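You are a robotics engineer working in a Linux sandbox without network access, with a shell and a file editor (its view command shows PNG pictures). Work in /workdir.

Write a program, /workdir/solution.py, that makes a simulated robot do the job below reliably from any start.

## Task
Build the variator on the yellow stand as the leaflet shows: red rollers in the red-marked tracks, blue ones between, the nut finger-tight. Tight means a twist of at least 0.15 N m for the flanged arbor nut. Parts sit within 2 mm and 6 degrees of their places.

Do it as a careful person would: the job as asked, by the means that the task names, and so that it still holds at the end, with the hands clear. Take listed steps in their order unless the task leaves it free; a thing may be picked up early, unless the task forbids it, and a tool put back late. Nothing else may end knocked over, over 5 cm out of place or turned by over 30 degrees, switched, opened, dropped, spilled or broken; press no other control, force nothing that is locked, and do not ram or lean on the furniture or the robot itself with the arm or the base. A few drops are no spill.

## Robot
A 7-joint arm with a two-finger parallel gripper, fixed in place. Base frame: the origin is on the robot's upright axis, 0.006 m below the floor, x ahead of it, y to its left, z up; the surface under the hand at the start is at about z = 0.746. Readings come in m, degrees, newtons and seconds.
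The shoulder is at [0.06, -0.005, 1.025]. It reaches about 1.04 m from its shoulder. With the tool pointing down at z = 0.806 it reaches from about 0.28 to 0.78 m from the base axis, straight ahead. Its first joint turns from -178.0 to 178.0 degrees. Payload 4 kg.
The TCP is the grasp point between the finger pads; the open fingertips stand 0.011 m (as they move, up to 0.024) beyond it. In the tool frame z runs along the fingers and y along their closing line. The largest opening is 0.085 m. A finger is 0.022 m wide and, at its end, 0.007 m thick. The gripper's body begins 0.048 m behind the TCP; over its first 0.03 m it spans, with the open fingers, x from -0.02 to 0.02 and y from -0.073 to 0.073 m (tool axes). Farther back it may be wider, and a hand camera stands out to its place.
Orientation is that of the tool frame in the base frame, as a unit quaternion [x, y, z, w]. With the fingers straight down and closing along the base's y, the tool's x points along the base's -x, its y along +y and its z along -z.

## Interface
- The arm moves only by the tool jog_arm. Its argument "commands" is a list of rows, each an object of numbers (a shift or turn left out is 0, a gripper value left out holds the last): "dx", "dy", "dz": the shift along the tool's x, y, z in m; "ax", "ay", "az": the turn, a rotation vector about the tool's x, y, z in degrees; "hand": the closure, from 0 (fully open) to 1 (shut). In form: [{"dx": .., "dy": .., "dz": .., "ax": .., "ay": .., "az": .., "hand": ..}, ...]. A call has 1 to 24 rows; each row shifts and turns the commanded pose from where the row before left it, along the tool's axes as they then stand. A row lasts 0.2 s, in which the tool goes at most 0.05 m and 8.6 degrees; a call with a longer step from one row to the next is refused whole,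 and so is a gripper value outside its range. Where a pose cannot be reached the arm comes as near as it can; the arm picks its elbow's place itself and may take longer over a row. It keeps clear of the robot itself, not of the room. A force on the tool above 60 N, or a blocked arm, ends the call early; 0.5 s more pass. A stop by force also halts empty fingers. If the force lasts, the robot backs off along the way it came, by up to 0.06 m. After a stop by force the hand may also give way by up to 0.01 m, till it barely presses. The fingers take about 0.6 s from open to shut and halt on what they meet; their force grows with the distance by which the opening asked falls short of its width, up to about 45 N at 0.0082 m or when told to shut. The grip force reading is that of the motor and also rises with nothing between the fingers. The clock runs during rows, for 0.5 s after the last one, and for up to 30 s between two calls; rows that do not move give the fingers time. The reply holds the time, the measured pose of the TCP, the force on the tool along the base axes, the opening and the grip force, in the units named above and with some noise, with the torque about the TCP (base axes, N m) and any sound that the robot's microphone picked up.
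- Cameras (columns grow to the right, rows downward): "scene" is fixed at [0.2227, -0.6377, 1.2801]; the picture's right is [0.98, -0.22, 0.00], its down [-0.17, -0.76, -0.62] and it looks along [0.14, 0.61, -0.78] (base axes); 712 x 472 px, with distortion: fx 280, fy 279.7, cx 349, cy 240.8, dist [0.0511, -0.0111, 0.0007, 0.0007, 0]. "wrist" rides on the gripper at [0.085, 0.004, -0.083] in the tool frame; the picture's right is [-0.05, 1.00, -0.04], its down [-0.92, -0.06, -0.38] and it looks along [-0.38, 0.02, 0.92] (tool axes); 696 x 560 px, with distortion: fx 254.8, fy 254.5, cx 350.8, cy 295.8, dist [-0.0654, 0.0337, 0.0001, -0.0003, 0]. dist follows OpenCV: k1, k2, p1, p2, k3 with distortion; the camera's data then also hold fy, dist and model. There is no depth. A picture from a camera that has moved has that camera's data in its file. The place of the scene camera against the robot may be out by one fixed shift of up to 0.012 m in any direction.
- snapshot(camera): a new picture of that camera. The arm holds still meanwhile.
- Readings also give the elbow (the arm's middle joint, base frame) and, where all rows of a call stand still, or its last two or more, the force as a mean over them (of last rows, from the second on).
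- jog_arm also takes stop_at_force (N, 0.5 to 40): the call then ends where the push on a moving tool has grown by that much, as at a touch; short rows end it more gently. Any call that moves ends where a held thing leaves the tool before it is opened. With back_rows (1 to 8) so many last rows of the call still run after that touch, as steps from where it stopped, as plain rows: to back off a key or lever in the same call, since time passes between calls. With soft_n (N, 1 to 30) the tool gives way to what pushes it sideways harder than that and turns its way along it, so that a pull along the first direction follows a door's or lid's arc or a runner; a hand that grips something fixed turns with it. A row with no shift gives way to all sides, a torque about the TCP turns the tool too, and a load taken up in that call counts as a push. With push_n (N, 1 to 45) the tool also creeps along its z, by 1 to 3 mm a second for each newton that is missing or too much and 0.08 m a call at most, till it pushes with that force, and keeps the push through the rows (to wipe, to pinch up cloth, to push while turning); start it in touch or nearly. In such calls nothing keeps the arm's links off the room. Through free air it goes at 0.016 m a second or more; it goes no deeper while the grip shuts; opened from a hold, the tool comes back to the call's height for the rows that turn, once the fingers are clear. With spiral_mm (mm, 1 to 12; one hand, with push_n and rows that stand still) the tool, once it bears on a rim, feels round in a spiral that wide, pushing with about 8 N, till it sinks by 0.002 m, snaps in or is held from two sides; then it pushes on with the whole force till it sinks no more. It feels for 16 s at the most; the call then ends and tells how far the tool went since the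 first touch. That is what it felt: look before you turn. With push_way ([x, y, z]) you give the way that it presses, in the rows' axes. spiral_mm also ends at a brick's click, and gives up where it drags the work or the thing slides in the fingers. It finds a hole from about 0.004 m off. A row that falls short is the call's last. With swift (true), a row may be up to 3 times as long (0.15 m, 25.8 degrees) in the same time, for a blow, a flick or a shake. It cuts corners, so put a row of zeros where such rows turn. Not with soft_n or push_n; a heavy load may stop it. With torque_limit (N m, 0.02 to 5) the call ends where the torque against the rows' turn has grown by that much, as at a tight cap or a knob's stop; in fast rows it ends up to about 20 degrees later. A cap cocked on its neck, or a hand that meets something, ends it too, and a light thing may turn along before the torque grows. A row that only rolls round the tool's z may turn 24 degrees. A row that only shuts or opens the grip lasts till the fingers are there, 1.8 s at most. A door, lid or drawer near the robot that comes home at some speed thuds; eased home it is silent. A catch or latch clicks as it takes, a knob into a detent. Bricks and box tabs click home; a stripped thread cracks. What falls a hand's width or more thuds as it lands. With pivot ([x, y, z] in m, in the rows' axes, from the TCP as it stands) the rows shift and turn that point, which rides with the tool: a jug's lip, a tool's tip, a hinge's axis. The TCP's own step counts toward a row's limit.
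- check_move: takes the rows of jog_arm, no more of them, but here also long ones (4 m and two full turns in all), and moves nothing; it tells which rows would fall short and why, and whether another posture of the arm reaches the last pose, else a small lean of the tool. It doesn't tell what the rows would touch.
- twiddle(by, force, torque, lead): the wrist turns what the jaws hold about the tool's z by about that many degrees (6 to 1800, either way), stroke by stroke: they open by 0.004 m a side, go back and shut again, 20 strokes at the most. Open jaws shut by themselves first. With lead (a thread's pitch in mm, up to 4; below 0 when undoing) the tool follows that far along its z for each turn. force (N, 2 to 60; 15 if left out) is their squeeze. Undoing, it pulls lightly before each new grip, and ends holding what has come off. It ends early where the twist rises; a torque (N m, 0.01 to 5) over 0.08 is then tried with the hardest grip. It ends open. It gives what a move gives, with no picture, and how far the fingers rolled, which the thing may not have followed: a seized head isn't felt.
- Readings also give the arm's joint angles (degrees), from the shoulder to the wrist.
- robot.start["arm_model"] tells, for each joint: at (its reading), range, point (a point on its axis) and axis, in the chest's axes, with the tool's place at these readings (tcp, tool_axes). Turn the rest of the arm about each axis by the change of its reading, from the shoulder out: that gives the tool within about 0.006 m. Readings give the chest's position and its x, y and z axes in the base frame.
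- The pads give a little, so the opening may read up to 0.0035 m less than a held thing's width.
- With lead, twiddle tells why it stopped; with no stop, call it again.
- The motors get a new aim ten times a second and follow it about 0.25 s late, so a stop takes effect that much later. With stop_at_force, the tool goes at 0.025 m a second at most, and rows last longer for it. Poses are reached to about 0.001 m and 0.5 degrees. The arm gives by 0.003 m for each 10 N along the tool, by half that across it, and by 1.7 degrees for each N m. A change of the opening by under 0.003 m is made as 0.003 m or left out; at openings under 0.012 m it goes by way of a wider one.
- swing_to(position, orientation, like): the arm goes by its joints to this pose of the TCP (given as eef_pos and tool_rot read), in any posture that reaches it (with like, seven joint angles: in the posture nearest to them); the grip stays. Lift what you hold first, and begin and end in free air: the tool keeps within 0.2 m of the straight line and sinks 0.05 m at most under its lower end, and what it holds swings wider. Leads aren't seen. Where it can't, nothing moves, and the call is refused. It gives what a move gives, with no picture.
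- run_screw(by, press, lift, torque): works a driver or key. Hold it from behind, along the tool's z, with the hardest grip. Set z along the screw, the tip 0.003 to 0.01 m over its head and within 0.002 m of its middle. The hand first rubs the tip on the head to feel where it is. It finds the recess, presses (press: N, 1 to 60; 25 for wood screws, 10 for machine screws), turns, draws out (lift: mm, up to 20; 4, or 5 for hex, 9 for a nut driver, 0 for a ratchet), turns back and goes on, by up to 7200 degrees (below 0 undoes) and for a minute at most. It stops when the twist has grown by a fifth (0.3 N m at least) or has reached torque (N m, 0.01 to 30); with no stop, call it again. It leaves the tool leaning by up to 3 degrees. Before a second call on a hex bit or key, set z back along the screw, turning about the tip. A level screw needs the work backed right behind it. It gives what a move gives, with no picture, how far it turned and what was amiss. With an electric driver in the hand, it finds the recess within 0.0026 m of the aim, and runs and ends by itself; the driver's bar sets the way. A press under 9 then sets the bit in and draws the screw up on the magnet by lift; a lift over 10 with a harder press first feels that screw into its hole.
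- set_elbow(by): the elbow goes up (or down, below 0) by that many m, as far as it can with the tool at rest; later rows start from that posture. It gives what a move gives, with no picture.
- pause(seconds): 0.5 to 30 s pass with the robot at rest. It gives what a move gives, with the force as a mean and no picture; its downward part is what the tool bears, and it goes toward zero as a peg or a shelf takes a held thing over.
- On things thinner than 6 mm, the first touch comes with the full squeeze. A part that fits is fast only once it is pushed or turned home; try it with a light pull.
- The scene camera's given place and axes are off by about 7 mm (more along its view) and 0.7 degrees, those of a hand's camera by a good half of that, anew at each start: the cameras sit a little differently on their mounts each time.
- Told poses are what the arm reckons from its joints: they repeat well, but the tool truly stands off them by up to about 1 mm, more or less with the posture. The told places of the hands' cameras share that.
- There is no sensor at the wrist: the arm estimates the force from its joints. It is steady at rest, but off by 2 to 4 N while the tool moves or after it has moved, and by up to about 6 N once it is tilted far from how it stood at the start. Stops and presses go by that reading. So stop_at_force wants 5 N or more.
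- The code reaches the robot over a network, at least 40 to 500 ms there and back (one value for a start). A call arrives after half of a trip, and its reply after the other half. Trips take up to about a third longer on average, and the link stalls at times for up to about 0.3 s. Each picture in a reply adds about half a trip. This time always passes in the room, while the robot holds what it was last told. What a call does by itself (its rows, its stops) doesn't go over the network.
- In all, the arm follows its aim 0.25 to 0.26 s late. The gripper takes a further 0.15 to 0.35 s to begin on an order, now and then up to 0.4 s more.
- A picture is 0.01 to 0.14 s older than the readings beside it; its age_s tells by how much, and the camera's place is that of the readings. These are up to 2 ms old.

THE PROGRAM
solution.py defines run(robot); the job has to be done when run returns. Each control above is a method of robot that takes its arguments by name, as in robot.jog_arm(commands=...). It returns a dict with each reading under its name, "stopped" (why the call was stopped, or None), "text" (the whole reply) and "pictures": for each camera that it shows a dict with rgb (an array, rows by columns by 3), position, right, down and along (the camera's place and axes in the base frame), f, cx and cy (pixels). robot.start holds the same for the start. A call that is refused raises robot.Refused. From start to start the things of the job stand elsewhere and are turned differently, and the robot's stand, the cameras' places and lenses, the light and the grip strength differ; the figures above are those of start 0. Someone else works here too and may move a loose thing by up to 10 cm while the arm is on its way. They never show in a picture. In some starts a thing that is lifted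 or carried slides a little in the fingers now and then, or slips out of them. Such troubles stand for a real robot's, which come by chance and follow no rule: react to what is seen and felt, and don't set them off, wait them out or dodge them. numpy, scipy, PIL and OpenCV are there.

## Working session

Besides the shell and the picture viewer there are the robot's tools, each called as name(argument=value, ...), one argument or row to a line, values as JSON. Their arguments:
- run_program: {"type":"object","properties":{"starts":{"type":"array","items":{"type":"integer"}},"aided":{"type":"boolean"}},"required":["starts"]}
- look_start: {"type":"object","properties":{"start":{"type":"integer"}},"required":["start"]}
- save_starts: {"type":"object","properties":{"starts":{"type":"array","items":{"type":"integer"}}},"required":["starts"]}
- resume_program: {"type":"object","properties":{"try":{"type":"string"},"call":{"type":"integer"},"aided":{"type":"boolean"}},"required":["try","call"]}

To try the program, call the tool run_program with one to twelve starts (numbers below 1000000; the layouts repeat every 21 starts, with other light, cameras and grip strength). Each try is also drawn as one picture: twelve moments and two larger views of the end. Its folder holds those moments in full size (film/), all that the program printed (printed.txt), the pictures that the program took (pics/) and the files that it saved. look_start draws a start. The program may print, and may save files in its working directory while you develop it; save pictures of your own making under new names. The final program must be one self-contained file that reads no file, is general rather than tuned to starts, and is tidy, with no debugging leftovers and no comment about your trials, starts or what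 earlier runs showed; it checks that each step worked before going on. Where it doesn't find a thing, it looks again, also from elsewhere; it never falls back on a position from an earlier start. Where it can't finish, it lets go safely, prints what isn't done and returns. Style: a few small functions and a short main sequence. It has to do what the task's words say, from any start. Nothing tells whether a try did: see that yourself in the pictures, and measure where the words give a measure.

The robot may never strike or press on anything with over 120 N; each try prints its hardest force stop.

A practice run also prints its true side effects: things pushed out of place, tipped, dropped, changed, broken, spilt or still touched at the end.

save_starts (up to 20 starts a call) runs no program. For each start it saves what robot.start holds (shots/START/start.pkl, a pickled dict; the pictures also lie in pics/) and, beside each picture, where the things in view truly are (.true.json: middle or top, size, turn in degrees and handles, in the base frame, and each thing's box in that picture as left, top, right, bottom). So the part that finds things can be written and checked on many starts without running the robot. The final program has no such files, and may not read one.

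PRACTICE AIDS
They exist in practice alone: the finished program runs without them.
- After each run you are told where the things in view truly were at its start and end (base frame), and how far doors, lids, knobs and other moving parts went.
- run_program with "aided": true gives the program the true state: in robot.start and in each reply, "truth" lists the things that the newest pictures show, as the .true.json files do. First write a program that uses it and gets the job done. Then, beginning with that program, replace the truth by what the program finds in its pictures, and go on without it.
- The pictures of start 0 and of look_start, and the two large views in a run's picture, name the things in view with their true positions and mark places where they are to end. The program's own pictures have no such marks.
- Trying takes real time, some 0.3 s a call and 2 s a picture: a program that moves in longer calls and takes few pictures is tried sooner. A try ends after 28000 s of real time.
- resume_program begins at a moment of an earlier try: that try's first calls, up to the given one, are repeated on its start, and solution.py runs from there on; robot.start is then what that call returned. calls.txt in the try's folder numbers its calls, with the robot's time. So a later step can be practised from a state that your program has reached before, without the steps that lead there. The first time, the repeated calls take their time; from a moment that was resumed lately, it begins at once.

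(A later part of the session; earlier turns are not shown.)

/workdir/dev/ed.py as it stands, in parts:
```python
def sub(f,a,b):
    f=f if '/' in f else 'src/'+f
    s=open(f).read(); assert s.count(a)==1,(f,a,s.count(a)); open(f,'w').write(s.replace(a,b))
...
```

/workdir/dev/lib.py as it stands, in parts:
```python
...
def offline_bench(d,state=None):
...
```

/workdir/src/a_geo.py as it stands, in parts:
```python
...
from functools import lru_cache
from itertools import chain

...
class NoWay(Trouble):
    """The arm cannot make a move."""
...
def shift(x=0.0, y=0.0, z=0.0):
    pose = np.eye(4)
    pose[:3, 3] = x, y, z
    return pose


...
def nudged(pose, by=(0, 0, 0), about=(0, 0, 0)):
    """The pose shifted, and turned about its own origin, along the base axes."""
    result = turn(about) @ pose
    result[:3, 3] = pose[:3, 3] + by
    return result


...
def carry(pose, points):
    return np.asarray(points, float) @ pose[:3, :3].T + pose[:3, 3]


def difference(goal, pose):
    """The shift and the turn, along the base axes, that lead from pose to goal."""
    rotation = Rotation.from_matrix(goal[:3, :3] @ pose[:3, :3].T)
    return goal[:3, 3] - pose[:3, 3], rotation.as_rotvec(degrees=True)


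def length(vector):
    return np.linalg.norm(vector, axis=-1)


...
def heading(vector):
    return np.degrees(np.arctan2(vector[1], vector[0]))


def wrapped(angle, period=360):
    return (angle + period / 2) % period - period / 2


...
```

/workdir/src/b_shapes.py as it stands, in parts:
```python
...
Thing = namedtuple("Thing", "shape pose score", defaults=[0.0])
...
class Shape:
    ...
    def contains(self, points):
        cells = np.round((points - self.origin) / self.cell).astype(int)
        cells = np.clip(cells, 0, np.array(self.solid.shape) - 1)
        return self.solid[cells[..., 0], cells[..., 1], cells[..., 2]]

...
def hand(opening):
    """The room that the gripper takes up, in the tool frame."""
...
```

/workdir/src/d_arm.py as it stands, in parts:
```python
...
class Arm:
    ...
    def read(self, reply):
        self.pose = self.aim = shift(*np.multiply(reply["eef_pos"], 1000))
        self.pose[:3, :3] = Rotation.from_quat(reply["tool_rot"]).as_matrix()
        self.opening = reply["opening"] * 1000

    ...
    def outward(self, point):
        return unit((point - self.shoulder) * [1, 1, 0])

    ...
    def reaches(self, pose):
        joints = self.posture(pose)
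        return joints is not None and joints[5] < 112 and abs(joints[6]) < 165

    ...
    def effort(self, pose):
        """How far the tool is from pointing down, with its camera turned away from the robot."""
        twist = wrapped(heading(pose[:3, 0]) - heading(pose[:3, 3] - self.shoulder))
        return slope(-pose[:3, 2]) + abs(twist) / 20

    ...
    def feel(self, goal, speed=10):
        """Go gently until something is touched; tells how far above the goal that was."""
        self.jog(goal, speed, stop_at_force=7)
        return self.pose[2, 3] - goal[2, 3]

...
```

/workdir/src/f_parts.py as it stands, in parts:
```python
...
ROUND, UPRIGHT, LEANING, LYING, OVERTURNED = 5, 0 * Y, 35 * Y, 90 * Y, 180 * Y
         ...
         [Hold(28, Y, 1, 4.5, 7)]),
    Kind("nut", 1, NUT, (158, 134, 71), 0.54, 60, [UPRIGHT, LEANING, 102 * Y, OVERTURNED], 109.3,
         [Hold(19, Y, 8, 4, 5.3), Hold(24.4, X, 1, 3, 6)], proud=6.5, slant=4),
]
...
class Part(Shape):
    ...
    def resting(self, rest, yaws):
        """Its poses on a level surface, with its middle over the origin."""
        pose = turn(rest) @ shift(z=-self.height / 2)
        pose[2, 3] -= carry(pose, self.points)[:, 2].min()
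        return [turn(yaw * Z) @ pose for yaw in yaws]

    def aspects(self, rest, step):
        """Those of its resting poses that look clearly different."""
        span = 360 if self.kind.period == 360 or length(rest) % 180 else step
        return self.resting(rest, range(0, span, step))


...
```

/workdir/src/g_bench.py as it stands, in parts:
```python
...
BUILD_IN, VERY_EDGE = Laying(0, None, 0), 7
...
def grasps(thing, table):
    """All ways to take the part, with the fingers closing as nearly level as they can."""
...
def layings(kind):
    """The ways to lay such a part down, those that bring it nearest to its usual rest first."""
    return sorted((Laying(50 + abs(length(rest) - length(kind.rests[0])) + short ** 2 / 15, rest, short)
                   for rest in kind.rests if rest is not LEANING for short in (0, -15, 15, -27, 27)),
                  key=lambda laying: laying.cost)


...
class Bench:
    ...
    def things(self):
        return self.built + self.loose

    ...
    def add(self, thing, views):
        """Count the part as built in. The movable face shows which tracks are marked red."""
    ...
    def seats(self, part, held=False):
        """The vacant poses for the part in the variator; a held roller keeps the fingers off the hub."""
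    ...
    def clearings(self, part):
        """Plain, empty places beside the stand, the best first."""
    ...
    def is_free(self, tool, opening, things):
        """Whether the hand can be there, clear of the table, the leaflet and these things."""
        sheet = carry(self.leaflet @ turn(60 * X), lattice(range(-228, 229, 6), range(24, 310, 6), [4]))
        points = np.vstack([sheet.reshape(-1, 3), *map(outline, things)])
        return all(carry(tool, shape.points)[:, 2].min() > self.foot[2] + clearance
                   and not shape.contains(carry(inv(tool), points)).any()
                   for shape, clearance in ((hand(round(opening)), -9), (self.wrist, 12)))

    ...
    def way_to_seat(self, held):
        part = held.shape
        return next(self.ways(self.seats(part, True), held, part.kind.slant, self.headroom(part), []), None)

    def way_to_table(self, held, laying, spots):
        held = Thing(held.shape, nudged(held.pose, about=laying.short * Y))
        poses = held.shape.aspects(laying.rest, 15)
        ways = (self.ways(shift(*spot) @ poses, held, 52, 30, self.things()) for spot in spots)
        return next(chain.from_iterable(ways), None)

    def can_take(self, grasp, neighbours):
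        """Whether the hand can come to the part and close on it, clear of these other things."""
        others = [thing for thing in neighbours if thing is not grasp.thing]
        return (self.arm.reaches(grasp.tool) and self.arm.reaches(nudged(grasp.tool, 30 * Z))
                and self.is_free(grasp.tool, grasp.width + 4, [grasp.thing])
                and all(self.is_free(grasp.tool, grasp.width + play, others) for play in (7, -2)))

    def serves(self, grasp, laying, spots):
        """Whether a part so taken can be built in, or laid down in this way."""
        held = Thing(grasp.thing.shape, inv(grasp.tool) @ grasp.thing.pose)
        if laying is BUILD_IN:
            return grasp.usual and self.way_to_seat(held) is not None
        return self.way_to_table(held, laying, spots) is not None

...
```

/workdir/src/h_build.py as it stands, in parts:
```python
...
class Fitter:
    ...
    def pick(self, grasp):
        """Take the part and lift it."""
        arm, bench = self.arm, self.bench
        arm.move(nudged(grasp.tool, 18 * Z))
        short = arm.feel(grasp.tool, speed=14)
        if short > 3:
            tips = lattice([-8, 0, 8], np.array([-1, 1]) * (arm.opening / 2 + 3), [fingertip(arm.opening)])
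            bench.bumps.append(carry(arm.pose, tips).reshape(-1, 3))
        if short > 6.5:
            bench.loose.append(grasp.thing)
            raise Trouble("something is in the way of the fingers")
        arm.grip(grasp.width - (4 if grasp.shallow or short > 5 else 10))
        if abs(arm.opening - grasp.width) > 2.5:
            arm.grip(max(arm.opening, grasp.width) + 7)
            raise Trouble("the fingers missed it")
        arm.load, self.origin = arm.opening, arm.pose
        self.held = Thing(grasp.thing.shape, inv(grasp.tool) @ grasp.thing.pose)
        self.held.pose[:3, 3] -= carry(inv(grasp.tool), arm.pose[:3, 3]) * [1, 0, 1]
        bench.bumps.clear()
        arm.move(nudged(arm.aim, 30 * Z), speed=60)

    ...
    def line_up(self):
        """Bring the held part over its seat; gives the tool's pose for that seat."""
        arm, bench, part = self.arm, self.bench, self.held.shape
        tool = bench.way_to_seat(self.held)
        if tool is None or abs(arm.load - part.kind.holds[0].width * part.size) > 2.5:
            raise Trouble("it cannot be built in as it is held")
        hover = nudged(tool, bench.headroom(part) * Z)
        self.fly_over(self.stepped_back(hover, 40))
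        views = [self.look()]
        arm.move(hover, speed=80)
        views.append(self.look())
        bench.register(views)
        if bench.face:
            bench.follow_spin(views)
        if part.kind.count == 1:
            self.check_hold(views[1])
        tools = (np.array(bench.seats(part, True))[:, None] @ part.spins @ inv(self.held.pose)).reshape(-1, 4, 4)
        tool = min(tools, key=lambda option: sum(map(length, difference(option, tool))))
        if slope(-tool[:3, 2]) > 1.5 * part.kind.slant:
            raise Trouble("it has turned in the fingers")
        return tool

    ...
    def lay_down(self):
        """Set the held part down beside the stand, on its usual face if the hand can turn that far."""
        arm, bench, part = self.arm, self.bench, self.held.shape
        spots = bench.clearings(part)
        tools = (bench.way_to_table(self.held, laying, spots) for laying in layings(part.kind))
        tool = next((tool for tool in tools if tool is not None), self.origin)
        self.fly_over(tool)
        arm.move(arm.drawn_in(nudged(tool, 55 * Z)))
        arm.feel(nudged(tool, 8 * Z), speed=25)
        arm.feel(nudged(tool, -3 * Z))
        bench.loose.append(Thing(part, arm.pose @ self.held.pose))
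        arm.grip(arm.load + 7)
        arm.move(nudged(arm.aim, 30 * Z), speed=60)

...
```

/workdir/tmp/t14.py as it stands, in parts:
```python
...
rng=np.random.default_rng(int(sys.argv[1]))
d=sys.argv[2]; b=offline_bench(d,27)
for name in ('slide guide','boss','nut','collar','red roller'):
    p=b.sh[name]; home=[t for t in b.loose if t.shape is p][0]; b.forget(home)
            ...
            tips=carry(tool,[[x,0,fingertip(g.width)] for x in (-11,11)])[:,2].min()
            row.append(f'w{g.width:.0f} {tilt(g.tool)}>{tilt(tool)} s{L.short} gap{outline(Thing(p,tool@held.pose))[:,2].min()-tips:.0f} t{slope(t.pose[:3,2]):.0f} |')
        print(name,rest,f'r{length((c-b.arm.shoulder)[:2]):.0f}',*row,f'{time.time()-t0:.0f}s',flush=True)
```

```bash
cd /workdir && cat dev/lib.py dev/mk.py dev/x_topple.py; cat dev/log.py
```

```text
import glob,pickle,sys,time
for f in sorted(glob.glob('/workdir/src/*.py')): exec(compile(open(f).read(),f,'exec'))
np.set_printoptions(precision=2,suppress=True,linewidth=200)
def lean(axis): return unit(np.cross(Z, axis)+1e-8*X) * np.degrees(np.arccos(np.clip(axis[2], -1, 1)))
def old(f):
    p=pickle.load(open(f,'rb')); T=shift(*p['tcp']*1000); T[:3,:3]=p['R']; return p,T
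def overlay(view,things,k=4,pad=25,size=None,label=None,centre=None):
    if not isinstance(things,list): things=[things]
    px=[view.trace(t,view.visible_edges(t))[0] for t in things]
    a=view.pixels(carry(things[0].pose,things[0].shape.points))
    c=(a.min(0)+a.max(0))/2; r=min(300,(a.max(0)-a.min(0)).max()/2+pad)
    if size: k=size/(2*r)
    n=int(round(2*r*k))
    M=np.array([[k,0,-(c[0]-r)*k],[0,k,-(c[1]-r)*k]])
    im=cv2.warpAffine(view.rgb,M,(n,n),flags=cv2.INTER_CUBIC).clip(0,255).astype(np.uint8)[:,:,::-1].copy()
    for p,col in zip(px,[(0,255,0),(255,0,255),(0,255,255),(255,255,0)]*9):
        for q in p@M[:,:2].T+M[:,2]: cv2.circle(im,(int(q[0]*16),int(q[1]*16)),14,col,-1,cv2.LINE_AA,4)
    if label: cv2.putText(im,label,(3,14),0,.45,(0,0,255),1)
    return im
def montage(ims,cols,out='/workdir/tmp/a.png'):
    H=max(i.shape[0] for i in ims);W=max(i.shape[1] for i in ims)
    ims=[np.pad(i,((0,H-i.shape[0]),(0,W-i.shape[1]),(0,0))) for i in ims]
    while len(ims)%cols: ims.append(np.zeros_like(ims[0]))
    cv2.imwrite(out,np.vstack([np.hstack(ims[i:i+cols]) for i in range(0,len(ims),cols)]))
def load(f,mount=None):
    p=pickle.load(open(f,'rb'))
    if p['rgb'].ndim!=3: p['rgb']=cv2.imdecode(p['rgb'],1)
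    v=View(p,p['tool']@(p['mount'] if mount is None else mount),[Thing(hand(round(p['opening'])),p['tool'])]); v.tool=p['tool']; v.n=int(f[-7:-4]); return v
def dataset(d):
    c=pickle.load(open(d+'/cal.pkl','rb')); told,mount,pose,k,truth=c[:5]
    ns=c[5] if len(c)>5 else range(3,26,2)
    V=[load(f'{d}/v{n:03d}.pkl',mount) for n in ns]; Eye.__new__(Eye).balance_white(V)
    return Thing(Shape(STAND,k),pose),V,list(truth.values())
def fmt(T,ref=None):
    if ref is not None: T=np.linalg.inv(ref)@T
    return f"{T[:3,3].round(1)} lean{lean(T[:3,2]*np.sign(T[2,2]+1e-9))[:2].round(1)} yaw{heading(T[:3,0]):.1f}"
def offline_bench(d,state=None):
    class R: start=pickle.load(open('/workdir/shots/0/start.pkl','rb'))
    stand,V,T=dataset(d); b=Bench.__new__(Bench); b.arm=Arm(R); b.wrist=Shape(WRIST); b.views=V; b.size=stand.shape.size
    b.parts=[Part(k,b.size) for k in KINDS]; b.sh={p.kind.name:p for p in b.parts}; b.sh[None]=stand.shape
    b.blanks=[]
    if state is None:
        b.foot=stand.pose[:3,3]; b.leaflet=find_leaflet(V,b.foot,b.arm.outward(b.foot)); b.built=[stand]; b.loose=[]; b.bumps=[]; b.face=b.red_track=None; b.T=T
    else:
        b.__dict__.update(pickle.load(open(state if isinstance(state,str) else f'{d}/state{state:03d}.pkl','rb')))
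        b.built,b.loose=([Thing(b.sh[n],p,1) for n,p in L] for L in (b.built,b.loose))
    def view(n,d=d):
        v=load(f'{d}/v{n:03d}.pkl'); v.gains=V[0].gains; v.blockers+=[Thing(b.sh[n],p) for n,p in v.picture.get('blockers',[])]; return v
    b.view=view
    return b
def numbers(d): return sorted(int(f.split('/v')[-1][:-4]) for f in glob.glob(d+'/v*.pkl'))
def state_before(d,n): return max(m for m in (int(f.split('state')[-1][:-4]) for f in glob.glob(d+'/state*.pkl')) if m<n)
def last_views(b,d,n,k): return [b.view(m) for m in [m for m in numbers(d) if m<=n][-k:]]
import sys,glob
# mk.py [state.pkl] : development build (logging; resumes from a state).  mk.py final : the clean program
s=''.join(open(f).read() for f in sorted(glob.glob('/workdir/src/*.py')))
if sys.argv[1:]!=['final']:
    s+=open('/workdir/dev/log.py').read()
    R=None
    if len(sys.argv)>1 and sys.argv[1]!='-':
        import pickle,os
        R=pickle.load(open(sys.argv[1],'rb'))
        if 'gains' not in R:
            G={}; exec(open('/workdir/dev/lib.py').read(),G); R['gains']=G['dataset'](os.path.dirname(sys.argv[1]))[1][0].gains
        R=pickle.dumps(R)
    s+='RESUME=%r\n'%R
    for f in sys.argv[2:]: s+=open(f).read()
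compile(s,'solution.py','exec')
open('/workdir/solution.py','w').write(s)

# drops small parts over and over; finds them by the truth, regrasps them by the real code
@_wrap(Bench,'look_for')
def _(old,self,part,*a):
    return old(self,part,*a)
@_wrap(Fitter,'install')
def _(old,self,part):
    arm,bench=self.arm,self.bench; name=part.kind.name
    if name not in ROUNDS: return
    if bench.face is None:
        face=bench.parts[3]; bench.face=1; bench.red_track=30; bench.built.append(Thing(face,bench.seats(face)[0]))
    rng=np.random.default_rng([int(bench.size*1e5),len(name)])
    others=[t for t in bench.loose if t.shape is part][1:]
    mine=lambda:[t for t in bench.loose if t.shape is part and not any(t is o for o in others)]
    for i in range(ROUNDS[name]+1):
        for j in range(6):
            try:
                log('ATTEMPT',name)
                _pk.dump(dict(n=_N[0],told=self.eye.told,mount=self.eye.mount,gains=self.eye.gains,foot=bench.foot,size=bench.size,leaflet=bench.leaflet,built=_plain(bench.built[:1]),loose=_plain(bench.loose),bumps=bench.bumps,blanks=bench.blanks,held=None,face=None,red_track=None),open(f'state{_N[0]:03d}.pkl','wb'))
                if arm.load: self.lay_down()
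                if not mine():
                    c=np.r_[arm.pose[:2,3],bench.foot[2]]; V=self.look_round(c)
                    T=[t for t in arm.robot.seen if t['name'].startswith(_NAMES[name.split()[0]]) and all(length(np.array(t['centre'])*1000-middle(o))>6 for o in others)]
                    if not T:
                        S=bench.look_for(part,V,c,250)
                        if not mine(): print(name,'lost'); return
                    else:
                        p=np.array(T[0]['centre'])*1000
                        if length((p-c)[:2])>200: V=self.look_round(p)
                        t=pinpoint(Thing(part,shift(*p[:2],T[0]['foot_top_z'][0]*1000)),V,part.kind.rests); bench.loose.append(t)
                        log(' FOUND',f'{t.score:.2f} t{length(lean(t.pose[:3,2])):.0f} away {length((p-c)[:2]):.0f}',vs_truth(t))
                self.pick(self.approach(mine()))
                if bench.way_to_seat(self.held) is None or abs(arm.load-part.kind.holds[0].width*part.size)>2.5: raise Trouble('regrasp')
                break
            except Trouble as e: log(' TROUBLE',e)
        else:
            print(name,i,'FAILED'); self.withdraw(); return
        self.look(); T=[t for t in arm.robot.seen if t['name'].startswith(_NAMES[name.split()[0]]) and length(np.array(t['centre'])*1000-arm.pose[:3,3])<45]
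        print(name,i,'tries',j+1,'tilt',round(length(lean((arm.pose@self.held.pose)[:3,2]))),[t['tilt'] for t in T],flush=True)
        if i==ROUNDS[name]: self.lay_down(); return
        top=nudged(arm.aim,rng.uniform(10,60)*Z); arm.move(top)
        tool=shift(*top[:3,3])@downward(heading(top[:,0]))@turn(rng.uniform(-30,30)*Y)@turn(rng.uniform(-25,25)*X)
        arm.move(arm.drawn_in(tool)); log('FAULT drop'); arm.grip(arm.load+8)
ROUNDS={'slide guide':5,'nut':2,'boss':2,'collar':2}

# ---- development logging
import pickle as _pk, traceback as _tb, time as _time
np.set_printoptions(precision=2,suppress=True,linewidth=200)
_LOG=open('log.txt','w')
_N=[0,None]
import threading as _th, os as _os
def _dog():
    t0=_time.monotonic(); e=_th.Event()
    while True:
        e.wait(1+_os.getpid()%7/7)
        if free<300 or _time.monotonic()-t0>4200: log('WATCHDOG',free); _os._exit(3)
_th.Thread(target=_dog,daemon=True).start()
cv2.setNumThreads(1)
MAXTRIES=3
def lean(axis): return unit(np.cross(Z, axis)+1e-8*X) * np.degrees(np.arccos(np.clip(axis[2], -1, 1)))
class _Quit(BaseException): pass
def log(*a): print(f'[{_N[0]}]',*a,file=_LOG,flush=True)
def fmt(T,ref=None):
    if ref is not None: T=np.linalg.inv(ref)@T
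    ax=T[:3,2]*np.sign(T[2,2]+1e-9)
    return f"{T[:3,3].round(1)} lean{lean(ax)[:2].round(1)} yaw{heading(T[:3,0]):.1f}"
def dif(a,b,frame=np.eye(4)): return ' '.join(str((x@frame[:3,:3]).round(1)) for x in difference(a,b))
_NAMES=dict(finned='finned',shim='brass',boss='long',movable='movable',red='red',blue='blue',ramp='notched',slide='slide',collar='short',washer='arbor w',nut='flanged')
def vs_truth(thing,frame=np.eye(4)):
    T=[t for t in _N[1].seen if t['name'].startswith(_NAMES[thing.shape.kind.name.split()[0]])]
    if not T: return ''
    t=min(T,key=lambda t:length(np.array(t['centre'])*1000-middle(thing)))
    return f"truth{((np.array(t['centre'])*1000-middle(thing))@frame[:3,:3]).round(1)} t{t['tilt']}"
class Spy:
    def __init__(s,r): s.r=r; s.start=r.start; s.Refused=r.Refused; s.seen=[]; s.spun=[]; s.tries=0; _N[1]=s
    def __getattr__(s,name):
        def call(**k):
            try: rep=getattr(s.r,name)(**k)
            except s.Refused as e: log('REFUSED',name,e); raise
            _N[0]+=1; s.last=rep
            if name!='snapshot':
                o={a:b for a,b in k.items() if a not in('commands','position','orientation','like')}
                known=('time','eef_pos','tool_rot','contact_force','moment','opening','finger_force','joint','elbow','chest','mean force')
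                extra=[l for l in rep['text'].split('\n') if not l.startswith(known)]
                log('   ',name,len(k.get('commands',[])),o or '',(np.array(rep['eef_pos'])*1000).round(1),'F',rep['contact_force'],'M',rep['moment'],'w',round(rep['opening']*1000,1),rep['finger_force'],'q347',[rep['joint angles'][i] for i in (2,3,6)],'t',rep['time'],'STOP' if rep['stopped'] else '')
                extra=[e for e in extra if 'by as much as was asked' not in e]
                if extra: log('TEXT',name,extra)
            else: s.seen=rep.get('truth') or []
            return rep
        return call
def _wrap(owner,name):
    def deco(f):
        old=owner[name] if isinstance(owner,dict) else getattr(owner,name)
        def new(*a,**k): return f(old,*a,**k)
        owner.__setitem__(name,new) if isinstance(owner,dict) else setattr(owner,name,new)
    return deco
def _plain(things): return [(t.shape.kind.name if hasattr(t.shape,'kind') else None,t.pose) for t in things]
@_wrap(Eye,'look')
def _(old,self,blockers=()):
    v=old(self,blockers); v.n=_N[0]
    p=dict(v.picture,tool=v.tool,mount=self.mount,told=self.told,opening=self.arm.opening,armpose=self.arm.pose,truth=self.arm.robot.seen,blockers=_plain(blockers))
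    p['rgb']=cv2.imencode('.png',p['rgb'])[1]
    _pk.dump(p,open(f'v{_N[0]:03d}.pkl','wb'))
    return v
@_wrap(globals(),'survey')
def _(old,eye):
    s,views=old(eye); log('cal',np.r_[difference(eye.mount,eye.told)],fmt(s.pose),'gains',eye.gains,'k',round(s.shape.size,3),round(s.score,2))
    _pk.dump((eye.told,eye.mount,s.pose,s.shape.size,{},[v.n for v in views]),open('cal.pkl','wb')); return s,views
@_wrap(Bench,'look_for')
def _(old,self,part,*a,**k):
    n=len(self.loose); t=_time.process_time(); r=old(self,part,*a,**k); log('look_for',part.kind.name,f'{_time.process_time()-t:.0f}s',_sight(self,n),'MISSING' if self.missing(part) else ''); return r
def _sight(self,n): return ' '.join(f'{t.score:.2f} {(middle(t)-self.foot*Z).round()} t{length(lean(t.pose[:3,2])):.0f}' for t in self.loose[n:])
@_wrap(Bench,'note')
def _(old,self,S,least):
    n=len(self.loose); old(self,S,least)
    if least<CERTAIN and len(self.loose)>n: log('WEAK',_sight(self,n))
@_wrap(Bench,'choose_grasp')
def _(old,self,*a):
    t=_time.time(); g=old(self,*a); thing=g.thing; out=self.arm.outward(middle(thing))
    log(' grasp',thing.shape.kind.name,f'{thing.score:.2f}',(middle(thing)-self.foot*Z).round(1),f'r{length((middle(thing)-self.arm.shoulder)[:2]):.0f} t{length(lean(thing.pose[:3,2])):.0f}',vs_truth(thing,g.tool) if length(self.arm.pose[:3,3]-g.tool[:3,3])<40 else '',f'| tilt {np.degrees(np.arcsin(g.tool[2,0])):.0f} yaw {wrapped(heading(g.tool[:,0])-heading(out)):.0f} w {g.width:.1f}',f'{_time.time()-t:.0f}s'); return g
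@_wrap(Bench,'register')
def _(old,self,views):
    b=list(self.built); old(self,views); log(' register',difference(self.built[0].pose,b[0].pose)[0].round(1))
@_wrap(Bench,'follow_spin')
def _(old,self,views):
    b=list(self.built); old(self,views); f=self.face; y=heading(self.built[f].pose[:,0])
    log(' face',dif(self.built[f].pose,b[f].pose),f'{self.built[f].score:.2f}',*[f"err {wrapped(t['yaw']-y,120):.1f}" for t in _N[1].seen if t['name'].startswith('movable')],f'spin {wrapped(y-heading(b[0].pose[:,0]),120):.1f}')
@_wrap(Fitter,'check_hold')
def _(old,self,view):
    h=self.held; r=old(self,view); t=Thing(h.shape,view.tool@self.held.pose); log(' hold',(middle(self.held)-middle(h)).round(1),difference(self.held.pose,h.pose)[1].round(1),f'{likeness(t,[view]):.2f}',vs_truth(t,view.tool)); return r
@_wrap(Fitter,'insert')
def _(old,self,tool):
    n=_N[0]; feel=self.arm.feel; L=[]
    def f(*a,**k): r=feel(*a,**k); L.append(round(float(r)-2,1)); return r
    self.arm.feel=f
    try: r=old(self,tool)
    finally: del self.arm.feel; log(' insert',L)
    return r
@_wrap(globals(),'best_spin')
def _(old,*a,**k):
    r=old(*a,**k); _N[1].spun.append(r); return r
@_wrap(globals(),'leaning')
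def _(old,*a):
    r=_N[1].free=old(*a); return r
@_wrap(Bench,'confirm')
def _(old,self,part,views,least):
    S=[Thing(part,p) for p in self.seats(part)]; _N[1].spun=[]; r=old(self,part,views,least); L=_N[1].spun; t=L[-1]; seat=S[len(L)-1]
    log(' confirm' if r else ' NOT CONFIRMED',(middle(t)-middle(seat)).round(1),' '.join(f'{t.score:.2f}' for t in L),vs_truth(t),'' if sits_in(_N[1].free,seat.pose) else f'FREE {_N[1].free.score:.2f} {fmt(_N[1].free.pose,seat.pose)}'); return r
for _n in ('lay_down','seek'):
    @_wrap(Fitter,_n)
    def _(old,self,*a):
        log(' '+old.__name__.upper()); return old(self,*a)
@_wrap(Fitter,'attempt')
def _(old,self,part):
    b=self.bench
    if b.__dict__.get('held'): self.held=Thing(part,b.held[0][1]); self.origin=b.held[1]; self.arm.load=self.arm.opening; b.held=None
    log('ATTEMPT',part.kind.name); _N[1].tries+=1
    if _N[1].tries>MAXTRIES+2*part.kind.count: raise _Quit()
    _pk.dump(dict(n=_N[0],told=self.eye.told,mount=self.eye.mount,gains=self.eye.gains,foot=b.foot,size=b.size,leaflet=b.leaflet,built=_plain(b.built),loose=_plain(b.loose),bumps=b.bumps,blanks=b.blanks,held=(_plain([self.held])[0],self.origin) if self.arm.load else None,face=b.face,red_track=b.red_track),open(f'state{_N[0]:03d}.pkl','wb'))
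    try: return old(self,part)
    except Trouble as e: log(' TROUBLE',e); raise
@_wrap(Bench,'__init__')
def _(old,self,eye):
    if not RESUME: return old(self,eye)
    d=_pk.loads(RESUME); _N[0]+=d['n']; eye.told,eye.mount,eye.gains=d['told'],d['mount'],d['gains']; self.blanks=[]; self.__dict__.update(d)
    self.arm,self.wrist=eye.arm,Shape(WRIST); self.parts=[Part(k,self.size) for k in KINDS]
    sh={p.kind.name:p for p in self.parts}; sh[None]=Shape(STAND,self.size)
    self.built,self.loose=([Thing(sh[n],p,1) for n,p in L] for L in (self.built,self.loose)); self.views=[eye.look()]
@_wrap(Fitter,'install')
def _(old,self,part):
    if sum(t.shape is part for t in self.bench.built)<part.kind.count:
        _N[1].tries=0
        try: old(self,part)
        except _Quit:
            log('SKIPPED',part.kind.name); print('SKIPPED',part.kind.name)
            if part.radius>40 or part.kind.name in ('boss','collar'): raise
            self.withdraw()
@_wrap(globals(),'run')
def _(old,robot):
    try: old(Spy(robot))
    except _Quit: log('QUIT')
    except Exception: log(_tb.format_exc()); raise
    log('END',f'cpu {_time.process_time():.0f}','mem',__import__('resource').getrusage(0).ru_maxrss//1024)
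```

```bash
cd /workdir && sed -i 's/^d=sys.argv\[2\]; b=offline_bench(d,27)$/d=sys.argv[2]; b=offline_bench(d,27); b.face=1; b.red_track=30; b.built.append(Thing(b.parts[3], b.seats(b.parts[3])[0]))/' tmp/t14.py && (timeout 550 python3 tmp/t14.py 0 runs/031_start76 > tmp/o1.txt 2>&1 & timeout 550 python3 tmp/t14.py 1 runs/031_start78 > tmp/o2.txt 2>&1; wait); cat tmp/o1.txt tmp/o2.txt; df -h /workdir | tail -1
```

```text
slide guide [ 0. 90.  0.] r738 w13 5>5 s0 gap-1 t90 | w15 0>0 s0 gap-2 t90 | w15 0>0 s0 gap-2 t90 | w15 0>0 s0 gap-2 t90 | w15 0>0 s0 gap-2 t90 | 2s
slide guide [ 0. 90.  0.] r616 w15 -15>48 s27 gap3 t0 | seat 0s
slide guide [ -0. -90.  -0.] r789 w15 -25>50 s15 gap5 t0 | seat 0s
slide guide [ -0. -90.  -0.] r629 w15 -25>50 s15 gap5 t0 | seat 0s
slide guide [90.  0.  0.] r720 w13 0>0 s0 gap-4 t90 | w10 -25>50 s15 gap5 t0 | seat 1s
slide guide [90.  0.  0.] r757 w10 10>10 s0 gap-2 t90 | w13 0>0 s0 gap-4 t90 | w10 -25>50 s15 gap5 t0 | seat 1s
slide guide [-90.  -0.  -0.] r721 w10 30>-33 s-27 gap2 t0 | seat 1s
slide guide [-90.  -0.  -0.] r739 w13 5>5 s0 gap-3 t90 | w10 0>0 s0 gap-4 t90 | w10 0>0 s0 gap-4 t90 | w10 0>0 s0 gap-4 t90 | w10 0>0 s0 gap-4 t90 | 3s
slide guide [  0. 180.   0.] r724 w15 45>-30 s-15 gap5 t90 | w15 -25>50 s15 gap5 t0 | seat 1s
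slide guide [  0. 180.   0.] r674 w10 45>-30 s-15 gap3 t90 | w10 -25>50 s15 gap5 t0 | seat 1s
boss [ 0. 90.  0.] r521 w22 -25>50 s15 gap-11 t0 | seat 1s
boss [ 0. 90.  0.] r571 w36 0>0 s0 gap-5 t90 | w22 -25>50 s15 gap-11 t0 | seat 1s
nut [  0. 102.   0.] r805 NOWAY 0s
nut [  0. 102.   0.] r717 w22 -22>51 s0 gap2 t180 | w22 0>0 s0 gap-8 t180 | w22 0>0 s0 gap-8 t180 | w22 0>0 s0 gap-8 t180 | w22 0>0 s0 gap-8 t180 | 3s
nut [  0. 180.   0.] r782 w22 15>15 s0 gap-7 t180 | w22 0>0 s0 gap-8 t180 | w22 0>0 s0 gap-8 t180 | w22 0>0 s0 gap-8 t180 | w22 0>0 s0 gap-8 t180 | 3s
nut [  0. 180.   0.] r775 w22 10>10 s0 gap-6 t180 | w22 0>0 s0 gap-8 t180 | w22 0>0 s0 gap-8 t180 | w22 0>0 s0 gap-8 t180 | w22 0>0 s0 gap-8 t180 | 3s
collar [ 0. 90.  0.] r614 w24 45>-30 s-15 gap2 t0 | seat 2s
collar [ 0. 90.  0.] r691 w11 0>0 s0 gap-8 t90 | w24 45>-30 s-15 gap2 t0 | seat 1s
red roller [0. 0. 0.] r651 w16 -25>50 s15 gap4 t90 | seat 9s
red roller [0. 0. 0.] r736 w16 -25>50 s15 gap4 t90 | seat 8s
slide guide [ 0. 90.  0.] r365 w15 -15>48 s27 gap3 t0 | seat 1s
slide guide [ 0. 90.  0.] r413 w15 0>0 s0 gap-2 t90 | w15 0>0 s0 gap-2 t90 | w15 0>0 s0 gap-2 t90 | w15 0>0 s0 gap-2 t90 | w15 0>0 s0 gap-2 t90 | 3s
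slide guide [ -0. -90.  -0.] r502 w15 -25>50 s15 gap5 t0 | seat 0s
slide guide [ -0. -90.  -0.] r506 w15 -25>50 s15 gap5 t0 | seat 0s
slide guide [90.  0.  0.] r412 w13 -3>-3 s0 gap-4 t90 | w11 45>-30 s-15 gap1 t0 | seat 1s
slide guide [90.  0.  0.] r397 w11 -25>50 s15 gap5 t0 | seat 0s
slide guide [-90.  -0.  -0.] r498 w11 -25>50 s15 gap5 t0 | seat 0s
slide guide [-90.  -0.  -0.] r514 w11 30>-33 s-27 gap1 t0 | seat 1s
slide guide [  0. 180.   0.] r445 w15 45>-30 s-15 gap5 t90 | w13 0>0 s0 gap-2 t90 | w13 0>0 s0 gap-2 t90 | w13 0>0 s0 gap-2 t90 | w13 0>0 s0 gap-2 t90 | 2s
slide guide [  0. 180.   0.] r547 w11 3>3 s0 gap-0 t180 | w15 45>-30 s-15 gap5 t90 | w13 0>0 s0 gap-2 t90 | w13 0>0 s0 gap-2 t90 | w13 0>0 s0 gap-2 t90 | 2s
boss [ 0. 90.  0.] r294 w22 -25>50 s15 gap-11 t0 | seat 1s
boss [ 0. 90.  0.] r368 w22 -25>50 s15 gap-11 t0 | seat 1s
nut [  0. 102.   0.] r461 w23 -22>51 s0 gap2 t180 | w23 0>0 s0 gap-8 t180 | w23 0>0 s0 gap-8 t180 | w23 0>0 s0 gap-8 t180 | w23 0>0 s0 gap-8 t180 | 3s
nut [  0. 102.   0.] r509 w23 38>-31 s0 gap0 t180 | w23 0>0 s0 gap-8 t180 | w23 0>0 s0 gap-8 t180 | w23 0>0 s0 gap-8 t180 | w23 0>0 s0 gap-8 t180 | 3s
nut [  0. 180.   0.] r414 w23 0>0 s0 gap-8 t180 | w23 0>0 s0 gap-8 t180 | w23 0>0 s0 gap-8 t180 | w23 0>0 s0 gap-8 t180 | w23 0>0 s0 gap-8 t180 | 3s
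nut [  0. 180.   0.] r395 w23 0>0 s0 gap-8 t180 | w23 0>0 s0 gap-8 t180 | w23 0>0 s0 gap-8 t180 | w23 0>0 s0 gap-8 t180 | w23 0>0 s0 gap-8 t180 | 3s
collar [ 0. 90.  0.] r677 w24 45>-30 s-15 gap2 t0 | seat 1s
collar [ 0. 90.  0.] r619 w11 0>0 s0 gap-8 t90 | w24 45>-30 s-15 gap2 t0 | seat 2s
red roller [0. 0. 0.] r548 w16 -25>50 s15 gap4 t90 | seat 6s
red roller [0. 0. 0.] r518 w16 -25>50 s15 gap4 t90 | seat 6s
/dev/vda        252G  7.2G   74G   9% /
```

```bash
cd /workdir && sed -i 's/\[UPRIGHT, LEANING, 102 \* Y, OVERTURNED\]/[UPRIGHT, LEANING, 102 * X, OVERTURNED]/' src/f_parts.py && cat > tmp/t15.py <<'E'
exec(open('/workdir/dev/lib.py').read())
d='runs/031_start78'; b=offline_bench(d,27); b.face=1; b.red_track=30; b.built.append(Thing(b.parts[3], b.seats(b.parts[3])[0]))
p=b.sh['slide guide']; sp=b.clearings(p); print(sp,length((sp-b.arm.shoulder)[:,:2]))
out=heading(b.arm.outward(sp[0]))
for rest in (LYING,90*X):
  for yaw in (0,90,180,270):
    t=Thing(p,shift(*sp[0])@p.resting(rest,[out+yaw])[0]); print(rest,yaw)
    for g in grasps(t,b.foot[2]):
        tl=round(np.degrees(np.arcsin(g.tool[2,0])))
        if abs(tl)<24: continue
        if not b.arm.reaches(g.tool): continue
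        print('   ',round(g.width),tl,round(wrapped(heading(g.tool[:,0])-out)),b.can_take(g,b.things()),b.can_take(g,[]),[L.short for L in layings(p.kind) if L.rest is UPRIGHT and b.serves(g,L,sp)])
E
python3 tmp/t15.py
```

```text
[array([584.29, -27.86, 743.94]), array([ 377.95, -146.99,  743.94]), array([ 481.12, -206.55,  743.94])] [525.02 350.2  468.96]
[ 0. 90.  0.] 0
    15 -30 0 False False [15, 27]
    15 -25 0 False False [15, 27]
    15 -30 -180 False True []
    15 -25 -180 False False []
    13 -30 -90 False True []
    13 -25 -90 False True []
    13 25 -90 True True []
    13 30 -90 True True []
    13 45 -90 True True []
    13 -30 90 False True []
    13 -25 90 False True []
    13 25 90 False True []
    13 30 90 False True []
    13 45 90 False True []
[ 0. 90.  0.] 90
    15 -30 90 False True [15, 27]
    15 -25 90 False True [15, 27]
    15 25 90 False True []
    15 30 90 False True []
    15 45 90 False True []
    15 -30 -90 False True []
    15 -25 -90 False True []
    15 25 -90 True True []
    15 30 -90 True True [-27]
    15 45 -90 True True [-15, -27]
    13 -30 0 False False []
    13 -25 0 False False []
    13 -30 -180 False True []
    13 -25 -180 False False []
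[ 0. 90.  0.] 180
    15 -30 -180 False True [15, 27]
    15 -25 -180 False False [15, 27]
    15 -30 0 False False []
    15 -25 0 False False []
    13 -30 90 False True []
    13 -25 90 False True []
    13 25 90 False True []
    13 30 90 False True []
    13 45 90 False True []
    13 -30 -90 False True []
    13 -25 -90 False True []
    13 25 -90 True True []
    13 30 -90 True True []
    13 45 -90 True True []
[ 0. 90.  0.] 270
    15 -30 -90 False True [15, 27]
    15 -25 -90 False True [15, 27]
    15 25 -90 True True []
    15 30 -90 True True []
    15 45 -90 True True []
    15 -30 90 False True []
    15 -25 90 False True []
    15 25 90 False True []
    15 30 90 False True [-27]
    15 45 90 False True [-15, -27]
    13 -30 -180 False True []
    13 -25 -180 False False []
    13 -30 0 False False []
    13 -25 0 False False []
[90.  0.  0.] 0
    11 -30 -90 False True [15, 27]
    11 -25 -90 False True [15, 27]
    11 25 -90 True True []
    11 30 -90 True True []
    11 45 -90 True True []
    11 -30 90 False True []
    11 -25 90 False True []
    11 25 90 False True []
    11 30 90 False True [-27]
    11 45 90 False True [-15, -27]
    13 -30 -180 False True []
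    13 -25 -180 False False []
    13 -30 0 False False []
    13 -25 0 False False []
[90.  0.  0.] 90
    11 -30 0 False False [15, 27]
    11 -25 0 False False [15, 27]
    11 -30 -180 False True []
    11 -25 -180 False False []
    13 -30 -90 False True []
    13 -25 -90 False True []
    13 25 -90 True True []
    13 30 -90 True True []
    13 45 -90 True True []
    13 -30 90 False True []
    13 -25 90 False True []
    13 25 90 False True []
    13 30 90 False True []
    13 45 90 False True []
[90.  0.  0.] 180
    11 -30 90 False True [15, 27]
    11 -25 90 False True [15, 27]
    11 25 90 False True []
    11 30 90 False True []
    11 45 90 False True []
    11 -30 -90 False True []
    11 -25 -90 False True []
    11 25 -90 True True []
    11 30 -90 True True [-27]
    11 45 -90 True True [-15, -27]
    13 -30 0 False False []
    13 -25 0 False False []
    13 -30 -180 False True []
    13 -25 -180 False False []
[90.  0.  0.] 270
    11 -30 -180 False True [15, 27]
    11 -25 -180 False False [15, 27]
    11 -30 0 False False []
    11 -25 0 False False []
    13 -30 90 False True []
    13 -25 90 False True []
    13 25 90 False True []
    13 30 90 False True []
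    13 45 90 False True []
    13 -30 -90 False True []
    13 -25 -90 False True []
    13 25 -90 True True []
    13 30 -90 True True []
    13 45 -90 True True []
```

```bash
cd /workdir && cat dev/ed.py && cat > tmp/e.py <<'E'
exec(open('/workdir/dev/ed.py').read())
G='src/g_bench.py'
s=open(G).read()
i=s.index('    def way_to_table(self'); 
s=s[:i]+'''    def ways_to_table(self, held, laying, spots):
        """Tool poses that lay the held part down in this way, each with the part as it then lies."""
        fallen = Thing(held.shape, nudged(held.pose, about=laying.short * Y))
        for spot, pose in product(spots, held.shape.aspects(laying.rest, 45)):
            for tool in islice(self.ways([shift(*spot) @ pose], fallen, 52, 30, self.things()), 1):
                yield tool, Thing(held.shape, tool @ fallen.pose)

    def way_to_table(self, held):
        """Of the best ways to lay the held part down, that which suits the next grasp."""
        def cost(way):
            return self.arm.effort(way[0]) + next(self.plans([way[1]]), [np.inf])[0]

        spots = self.clearings(held.shape)
        ways = (list(self.ways_to_table(held, laying, spots)) for laying in layings(held.shape.kind))
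        return min(next(filter(None, ways), []), key=cost, default=None)

    def can_take(self, grasp, neighbours):
        """Whether the hand can come to the part and close on it, clear of these other things."""
        others = [thing for thing in neighbours if thing is not grasp.thing]
        return (self.arm.reaches(grasp.tool) and self.arm.reaches(nudged(grasp.tool, 30 * Z))
                and self.is_free(grasp.tool, grasp.width + 4, [grasp.thing])
                and all(self.is_free(grasp.tool, grasp.width + play, others) for play in (7, -2)))

    def serves(self, grasp, laying, spots):
        """Whether a part so taken can be built in, or laid down in this way."""
        held = Thing(grasp.thing.shape, inv(grasp.tool) @ grasp.thing.pose)
        if laying is BUILD_IN:
            return grasp.usual and self.way_to_seat(held) is not None
        return any(self.ways_to_table(held, laying, spots))

    def plans(self, things, like=None):
        """Costs and grasps, the best first, to build in one of these like parts or else to lay it down better."""
        def cost(grasp):
            change = 0 if like is None else length(difference(grasp.tool, like.tool)[1])
            bumps = carry(inv(grasp.tool), np.reshape(self.bumps, (-1, 3)))
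            return self.arm.effort(grasp.tool) + change / 10 + 15 * hand(round(grasp.width + 7)).contains(bumps).sum()

        part, spots = things[0].shape, self.clearings(things[0].shape)
        options = [grasp for thing in things for grasp in grasps(thing, self.foot[2])]
        aims = [BUILD_IN, *layings(part.kind)]
        costs = np.add.outer([cost(grasp) for grasp in options], [aim.cost for aim in aims])
        for neighbours, risk in ((self.things(), 0), ([], 500)):
            can_take = lru_cache(None)(lambda number: self.can_take(options[number], neighbours))
            for number, aim in zip(*np.unravel_index(costs.argsort(None), costs.shape)):
                if can_take(number) and self.serves(options[number], aims[aim], spots):
                    yield costs[number, aim] + risk, options[number]

    def choose_grasp(self, things, like=None):
        for _, grasp in self.plans(things, like):
            return grasp
        raise NoWay("there is no way to take it")
'''
open(G,'w').write(s)
sub('src/a_geo.py','from itertools import chain','from itertools import islice, product')
sub('src/h_build.py','''        arm, bench, part = self.arm, self.bench, self.held.shape
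        spots = bench.clearings(part)
        tools = (bench.way_to_table(self.held, laying, spots) for laying in layings(part.kind))
        tool = next((tool for tool in tools if tool is not None), self.origin)
''','''        arm, bench = self.arm, self.bench
        tool, laid = bench.way_to_table(self.held) or self.origin
''')
sub('src/h_build.py','bench.loose.append(Thing(part, arm.pose @ self.held.pose))','bench.loose.append(Thing(laid.shape, arm.pose @ inv(tool) @ laid.pose))')
sub('src/h_build.py','arm.load, self.origin = arm.opening, arm.pose','arm.load, self.origin = arm.opening, (grasp.tool, grasp.thing)')
s=open('tmp/t14.py').read()
i=s.index('            sp=b.clear'); j=s.index('            tips=')
s=s[:i]+'            tool,t=b.way_to_table(held)\n'+s[j:].replace(' s{L.short}','')
open('tmp/t14.py','w').write(s)
E
python3 tmp/e.py; grep -n chain src/*; (timeout 550 python3 tmp/t14.py 0 runs/031_start76 > tmp/o1.txt 2>&1 & timeout 550 python3 tmp/t14.py 1 runs/031_start78 > tmp/o2.txt 2>&1; wait); cat tmp/o1.txt tmp/o2.txt
```

```text
def sub(f,a,b):
    f=f if '/' in f else 'src/'+f
    s=open(f).read(); assert s.count(a)==1,(f,a,s.count(a)); open(f,'w').write(s.replace(a,b))
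def between(f,a,b,new):
    f=f if '/' in f else 'src/'+f
    s=open(f).read(); i=s.index(a); j=s.index(b,i) if b else len(s); open(f,'w').write(s[:i]+new+s[j:])
slide guide [ 0. 90.  0.] r738 w13 5>5 gap-1 t90 | w15 -25>50 gap5 t0 | seat 8s
slide guide [ 0. 90.  0.] r616 w15 -15>48 gap3 t0 | seat 1s
slide guide [ -0. -90.  -0.] r789 w15 -25>50 gap5 t0 | seat 0s
slide guide [ -0. -90.  -0.] r629 w15 -25>50 gap5 t0 | seat 1s
slide guide [90.  0.  0.] r720 w13 0>0 gap-4 t90 | w10 -25>50 gap5 t0 | seat 8s
slide guide [90.  0.  0.] r757 w10 10>10 gap-2 t90 | w10 -25>50 gap5 t0 | seat 7s
slide guide [-90.  -0.  -0.] r721 w10 30>-33 gap2 t0 | seat 1s
slide guide [-90.  -0.  -0.] r739 w13 5>5 gap-3 t90 | w10 -25>50 gap5 t0 | seat 9s
slide guide [  0. 180.   0.] r724 w15 45>-30 gap5 t90 | w15 -25>50 gap5 t0 | seat 6s
slide guide [  0. 180.   0.] r674 w10 45>-30 gap3 t90 | w10 -25>50 gap5 t0 | seat 6s
boss [ 0. 90.  0.] r521 w22 -25>50 gap-11 t0 | seat 1s
boss [ 0. 90.  0.] r571 w36 0>0 gap-5 t90 | w22 -25>50 gap-11 t0 | seat 25s
nut [102.   0.   0.] r805 NOWAY 0s
nut [102.   0.   0.] r717 w22 0>0 gap-8 t102 | w22 0>0 gap-8 t102 | w22 0>0 gap-8 t102 | w22 0>0 gap-8 t102 | w22 0>0 gap-8 t102 | 23s
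nut [  0. 180.   0.] r782 w22 -30>48 gap2 t102 | w22 0>0 gap-8 t102 | w22 0>0 gap-8 t102 | w22 0>0 gap-8 t102 | w22 0>0 gap-8 t102 | 21s
nut [  0. 180.   0.] r775 w22 -30>48 gap2 t102 | w22 0>0 gap-8 t102 | w22 0>0 gap-8 t102 | w22 0>0 gap-8 t102 | w22 0>0 gap-8 t102 | 21s
collar [ 0. 90.  0.] r614 w24 45>-30 gap2 t0 | seat 2s
collar [ 0. 90.  0.] r691 w11 0>0 gap-8 t90 | w24 45>-30 gap2 t0 | seat 41s
red roller [0. 0. 0.] r651 w16 -25>50 gap4 t90 | seat 7s
red roller [0. 0. 0.] r736 w16 -25>50 gap4 t90 | seat 4s
slide guide [ 0. 90.  0.] r365 w15 -15>48 gap3 t0 | seat 1s
slide guide [ 0. 90.  0.] r413 w15 0>0 gap-2 t90 | w15 -25>50 gap5 t0 | seat 8s
slide guide [ -0. -90.  -0.] r502 w15 -25>50 gap5 t0 | seat 1s
slide guide [ -0. -90.  -0.] r506 w15 -25>50 gap5 t0 | seat 1s
slide guide [90.  0.  0.] r412 w13 -3>-3 gap-4 t90 | w11 -25>50 gap5 t0 | seat 8s
slide guide [90.  0.  0.] r397 w11 -25>50 gap5 t0 | seat 1s
slide guide [-90.  -0.  -0.] r498 w11 -25>50 gap5 t0 | seat 1s
slide guide [-90.  -0.  -0.] r514 w11 30>-33 gap1 t0 | seat 1s
slide guide [  0. 180.   0.] r445 w15 45>-30 gap5 t90 | w15 -25>50 gap5 t0 | seat 3s
slide guide [  0. 180.   0.] r547 w11 3>3 gap-0 t180 | w15 45>-30 gap5 t90 | w15 -25>50 gap5 t0 | seat 14s
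boss [ 0. 90.  0.] r294 w22 -25>50 gap-11 t0 | seat 1s
boss [ 0. 90.  0.] r368 w22 -25>50 gap-11 t0 | seat 1s
nut [102.   0.   0.] r461 w23 0>0 gap-8 t102 | w23 0>0 gap-8 t102 | w23 0>0 gap-8 t102 | w23 0>0 gap-8 t102 | w23 0>0 gap-8 t102 | 24s
nut [102.   0.   0.] r509 w23 0>0 gap-8 t102 | w23 0>0 gap-8 t102 | w23 0>0 gap-8 t102 | w23 0>0 gap-8 t102 | w23 0>0 gap-8 t102 | 20s
nut [  0. 180.   0.] r414 w23 -30>48 gap2 t102 | w23 0>0 gap-8 t102 | w23 0>0 gap-8 t102 | w23 0>0 gap-8 t102 | w23 0>0 gap-8 t102 | 20s
nut [  0. 180.   0.] r395 w23 -30>48 gap2 t102 | w23 0>0 gap-8 t102 | w23 0>0 gap-8 t102 | w23 0>0 gap-8 t102 | w23 0>0 gap-8 t102 | 21s
collar [ 0. 90.  0.] r677 w24 45>-30 gap2 t0 | seat 2s
collar [ 0. 90.  0.] r619 w11 0>0 gap-8 t90 | w24 45>-30 gap2 t0 | seat 43s
red roller [0. 0. 0.] r548 w16 -25>50 gap4 t90 | seat 7s
red roller [0. 0. 0.] r518 w16 -25>50 gap4 t90 | seat 6s
```

```bash
cd /workdir && cat > tmp/e.py <<'E'
exec(open('/workdir/dev/ed.py').read())
sub('g_bench.py','self.ways([shift(*spot) @ pose], fallen','self.ways([shift(*spot + 4 * Z) @ pose], fallen')
sub('h_build.py','''        arm.feel(nudged(tool, 8 * Z), speed=25)
        arm.feel(nudged(tool, -3 * Z))''','''        arm.feel(nudged(tool, 9 * Z), speed=25)
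        arm.feel(nudged(tool, -7 * Z))''')
E
python3 tmp/e.py; sed -i "s/for name in ('slide guide','boss','nut','collar','red roller')/for name in ('slide guide','nut')/" tmp/t14.py;  (timeout 550 python3 tmp/t14.py 2 runs/031_start76 > tmp/o1.txt 2>&1 & timeout 550 python3 tmp/t14.py 3 runs/031_start78 > tmp/o2.txt 2>&1; wait); cat tmp/o1.txt tmp/o2.txt
```

```text
slide guide [ 0. 90.  0.] r707 w13 0>0 gap-2 t90 | w15 -25>50 gap5 t0 | seat 9s
slide guide [ 0. 90.  0.] r652 w13 0>0 gap-2 t90 | w15 -25>50 gap5 t0 | seat 8s
slide guide [ -0. -90.  -0.] r656 w15 30>-33 gap2 t0 | seat 1s
slide guide [ -0. -90.  -0.] r680 w15 30>-33 gap2 t0 | seat 1s
slide guide [90.  0.  0.] r671 w10 0>0 gap-4 t90 | w10 -25>50 gap5 t0 | seat 9s
slide guide [90.  0.  0.] r725 w10 3>3 gap-4 t90 | w10 -25>50 gap5 t0 | seat 8s
slide guide [-90.  -0.  -0.] r682 w10 30>-33 gap2 t0 | seat 1s
slide guide [-90.  -0.  -0.] r743 w10 30>-33 gap2 t0 | seat 1s
slide guide [  0. 180.   0.] r666 w15 -30>45 gap9 t90 | w15 -25>50 gap5 t0 | seat 4s
slide guide [  0. 180.   0.] r686 w15 -30>45 gap9 t90 | w15 -25>50 gap5 t0 | seat 4s
nut [102.   0.   0.] r746 w22 15>15 gap-7 t102 | w22 0>0 gap-8 t102 | w22 0>0 gap-8 t102 | w22 0>0 gap-8 t102 | w22 0>0 gap-8 t102 | 25s
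nut [102.   0.   0.] r674 w22 0>0 gap-8 t102 | w22 45>-30 gap5 t0 | seat 5s
nut [  0. 180.   0.] r766 w22 -30>48 gap2 t102 | w22 45>-30 gap5 t0 | seat 3s
nut [  0. 180.   0.] r675 w22 -30>48 gap2 t102 | w22 45>-30 gap5 t0 | seat 3s
slide guide [ 0. 90.  0.] r485 w15 -25>50 gap5 t0 | seat 1s
slide guide [ 0. 90.  0.] r443 w15 30>-33 gap2 t0 | seat 1s
slide guide [ -0. -90.  -0.] r516 w15 -25>50 gap5 t0 | seat 0s
slide guide [ -0. -90.  -0.] r459 w13 0>0 gap-2 t90 | w15 -25>50 gap5 t0 | seat 9s
slide guide [90.  0.  0.] r409 w11 -25>50 gap5 t0 | seat 1s
slide guide [90.  0.  0.] r474 w11 -25>50 gap5 t0 | seat 1s
slide guide [-90.  -0.  -0.] r498 w11 -25>50 gap5 t0 | seat 1s
slide guide [-90.  -0.  -0.] r529 w11 -25>50 gap5 t0 | seat 1s
slide guide [  0. 180.   0.] r474 w11 -25>50 gap7 t90 | w11 -15>48 gap3 t0 | seat 3s
slide guide [  0. 180.   0.] r466 w11 -25>50 gap7 t90 | w11 -15>48 gap3 t0 | seat 3s
nut [102.   0.   0.] r513 w23 0>0 gap-8 t102 | w23 45>-30 gap5 t0 | seat 5s
nut [102.   0.   0.] r486 w23 45>-30 gap5 t0 | seat 1s
nut [  0. 180.   0.] r515 w23 -30>48 gap2 t102 | w23 0>0 gap-8 t102 | w23 0>0 gap-8 t102 | w23 0>0 gap-8 t102 | w23 0>0 gap-8 t102 | 22s
nut [  0. 180.   0.] r421 w23 -30>48 gap2 t102 | w23 0>0 gap-8 t102 | w23 0>0 gap-8 t102 | w23 0>0 gap-8 t102 | w23 0>0 gap-8 t102 | 22s
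```

```bash
cd /workdir && sed -i 's/Hold(24.4, X, 1, 3, 6)/Hold(24.4, X, 1, 3, 10)/' src/f_parts.py; sed -i "s/for name in ('slide guide','nut')/for name in ('nut',)/" tmp/t14.py;  (timeout 550 python3 tmp/t14.py 2 runs/031_start76 > tmp/o1.txt 2>&1 & timeout 550 python3 tmp/t14.py 3 runs/031_start78 > tmp/o2.txt 2>&1; wait); cat tmp/o1.txt tmp/o2.txt
sed -i "s/held=(_plain(\[self.held\])\[0\],self.origin)/held=(_plain([self.held])[0],(self.origin[0],self.origin[1].pose))/; s/self.origin=b.held\[1\];/self.origin=(b.held[1][0],Thing(part,b.held[1][1]));/" dev/log.py; python3 dev/mk.py - dev/x_topple.py
```

```text
nut [102.   0.   0.] r744 w22 30>30 gap-3 t102 | w22 -25>50 gap4 t0 | seat 3s
nut [102.   0.   0.] r692 w22 -25>50 gap4 t0 | seat 0s
nut [  0. 180.   0.] r781 w22 -30>48 gap-1 t102 | w22 -25>50 gap4 t0 | seat 2s
nut [  0. 180.   0.] r720 w22 -30>48 gap-1 t102 | w22 -25>50 gap4 t0 | seat 3s
nut [102.   0.   0.] r459 w23 -3>-3 gap-8 t102 | w23 -25>50 gap4 t0 | seat 5s
nut [102.   0.   0.] r533 w23 -25>50 gap4 t0 | seat 0s
nut [  0. 180.   0.] r514 w23 -30>48 gap-1 t102 | w23 0>0 gap-8 t102 | w23 -25>50 gap4 t0 | seat 7s
nut [  0. 180.   0.] r491 w23 -30>48 gap-1 t102 | w23 0>0 gap-8 t102 | w23 -25>50 gap4 t0 | seat 7s
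```

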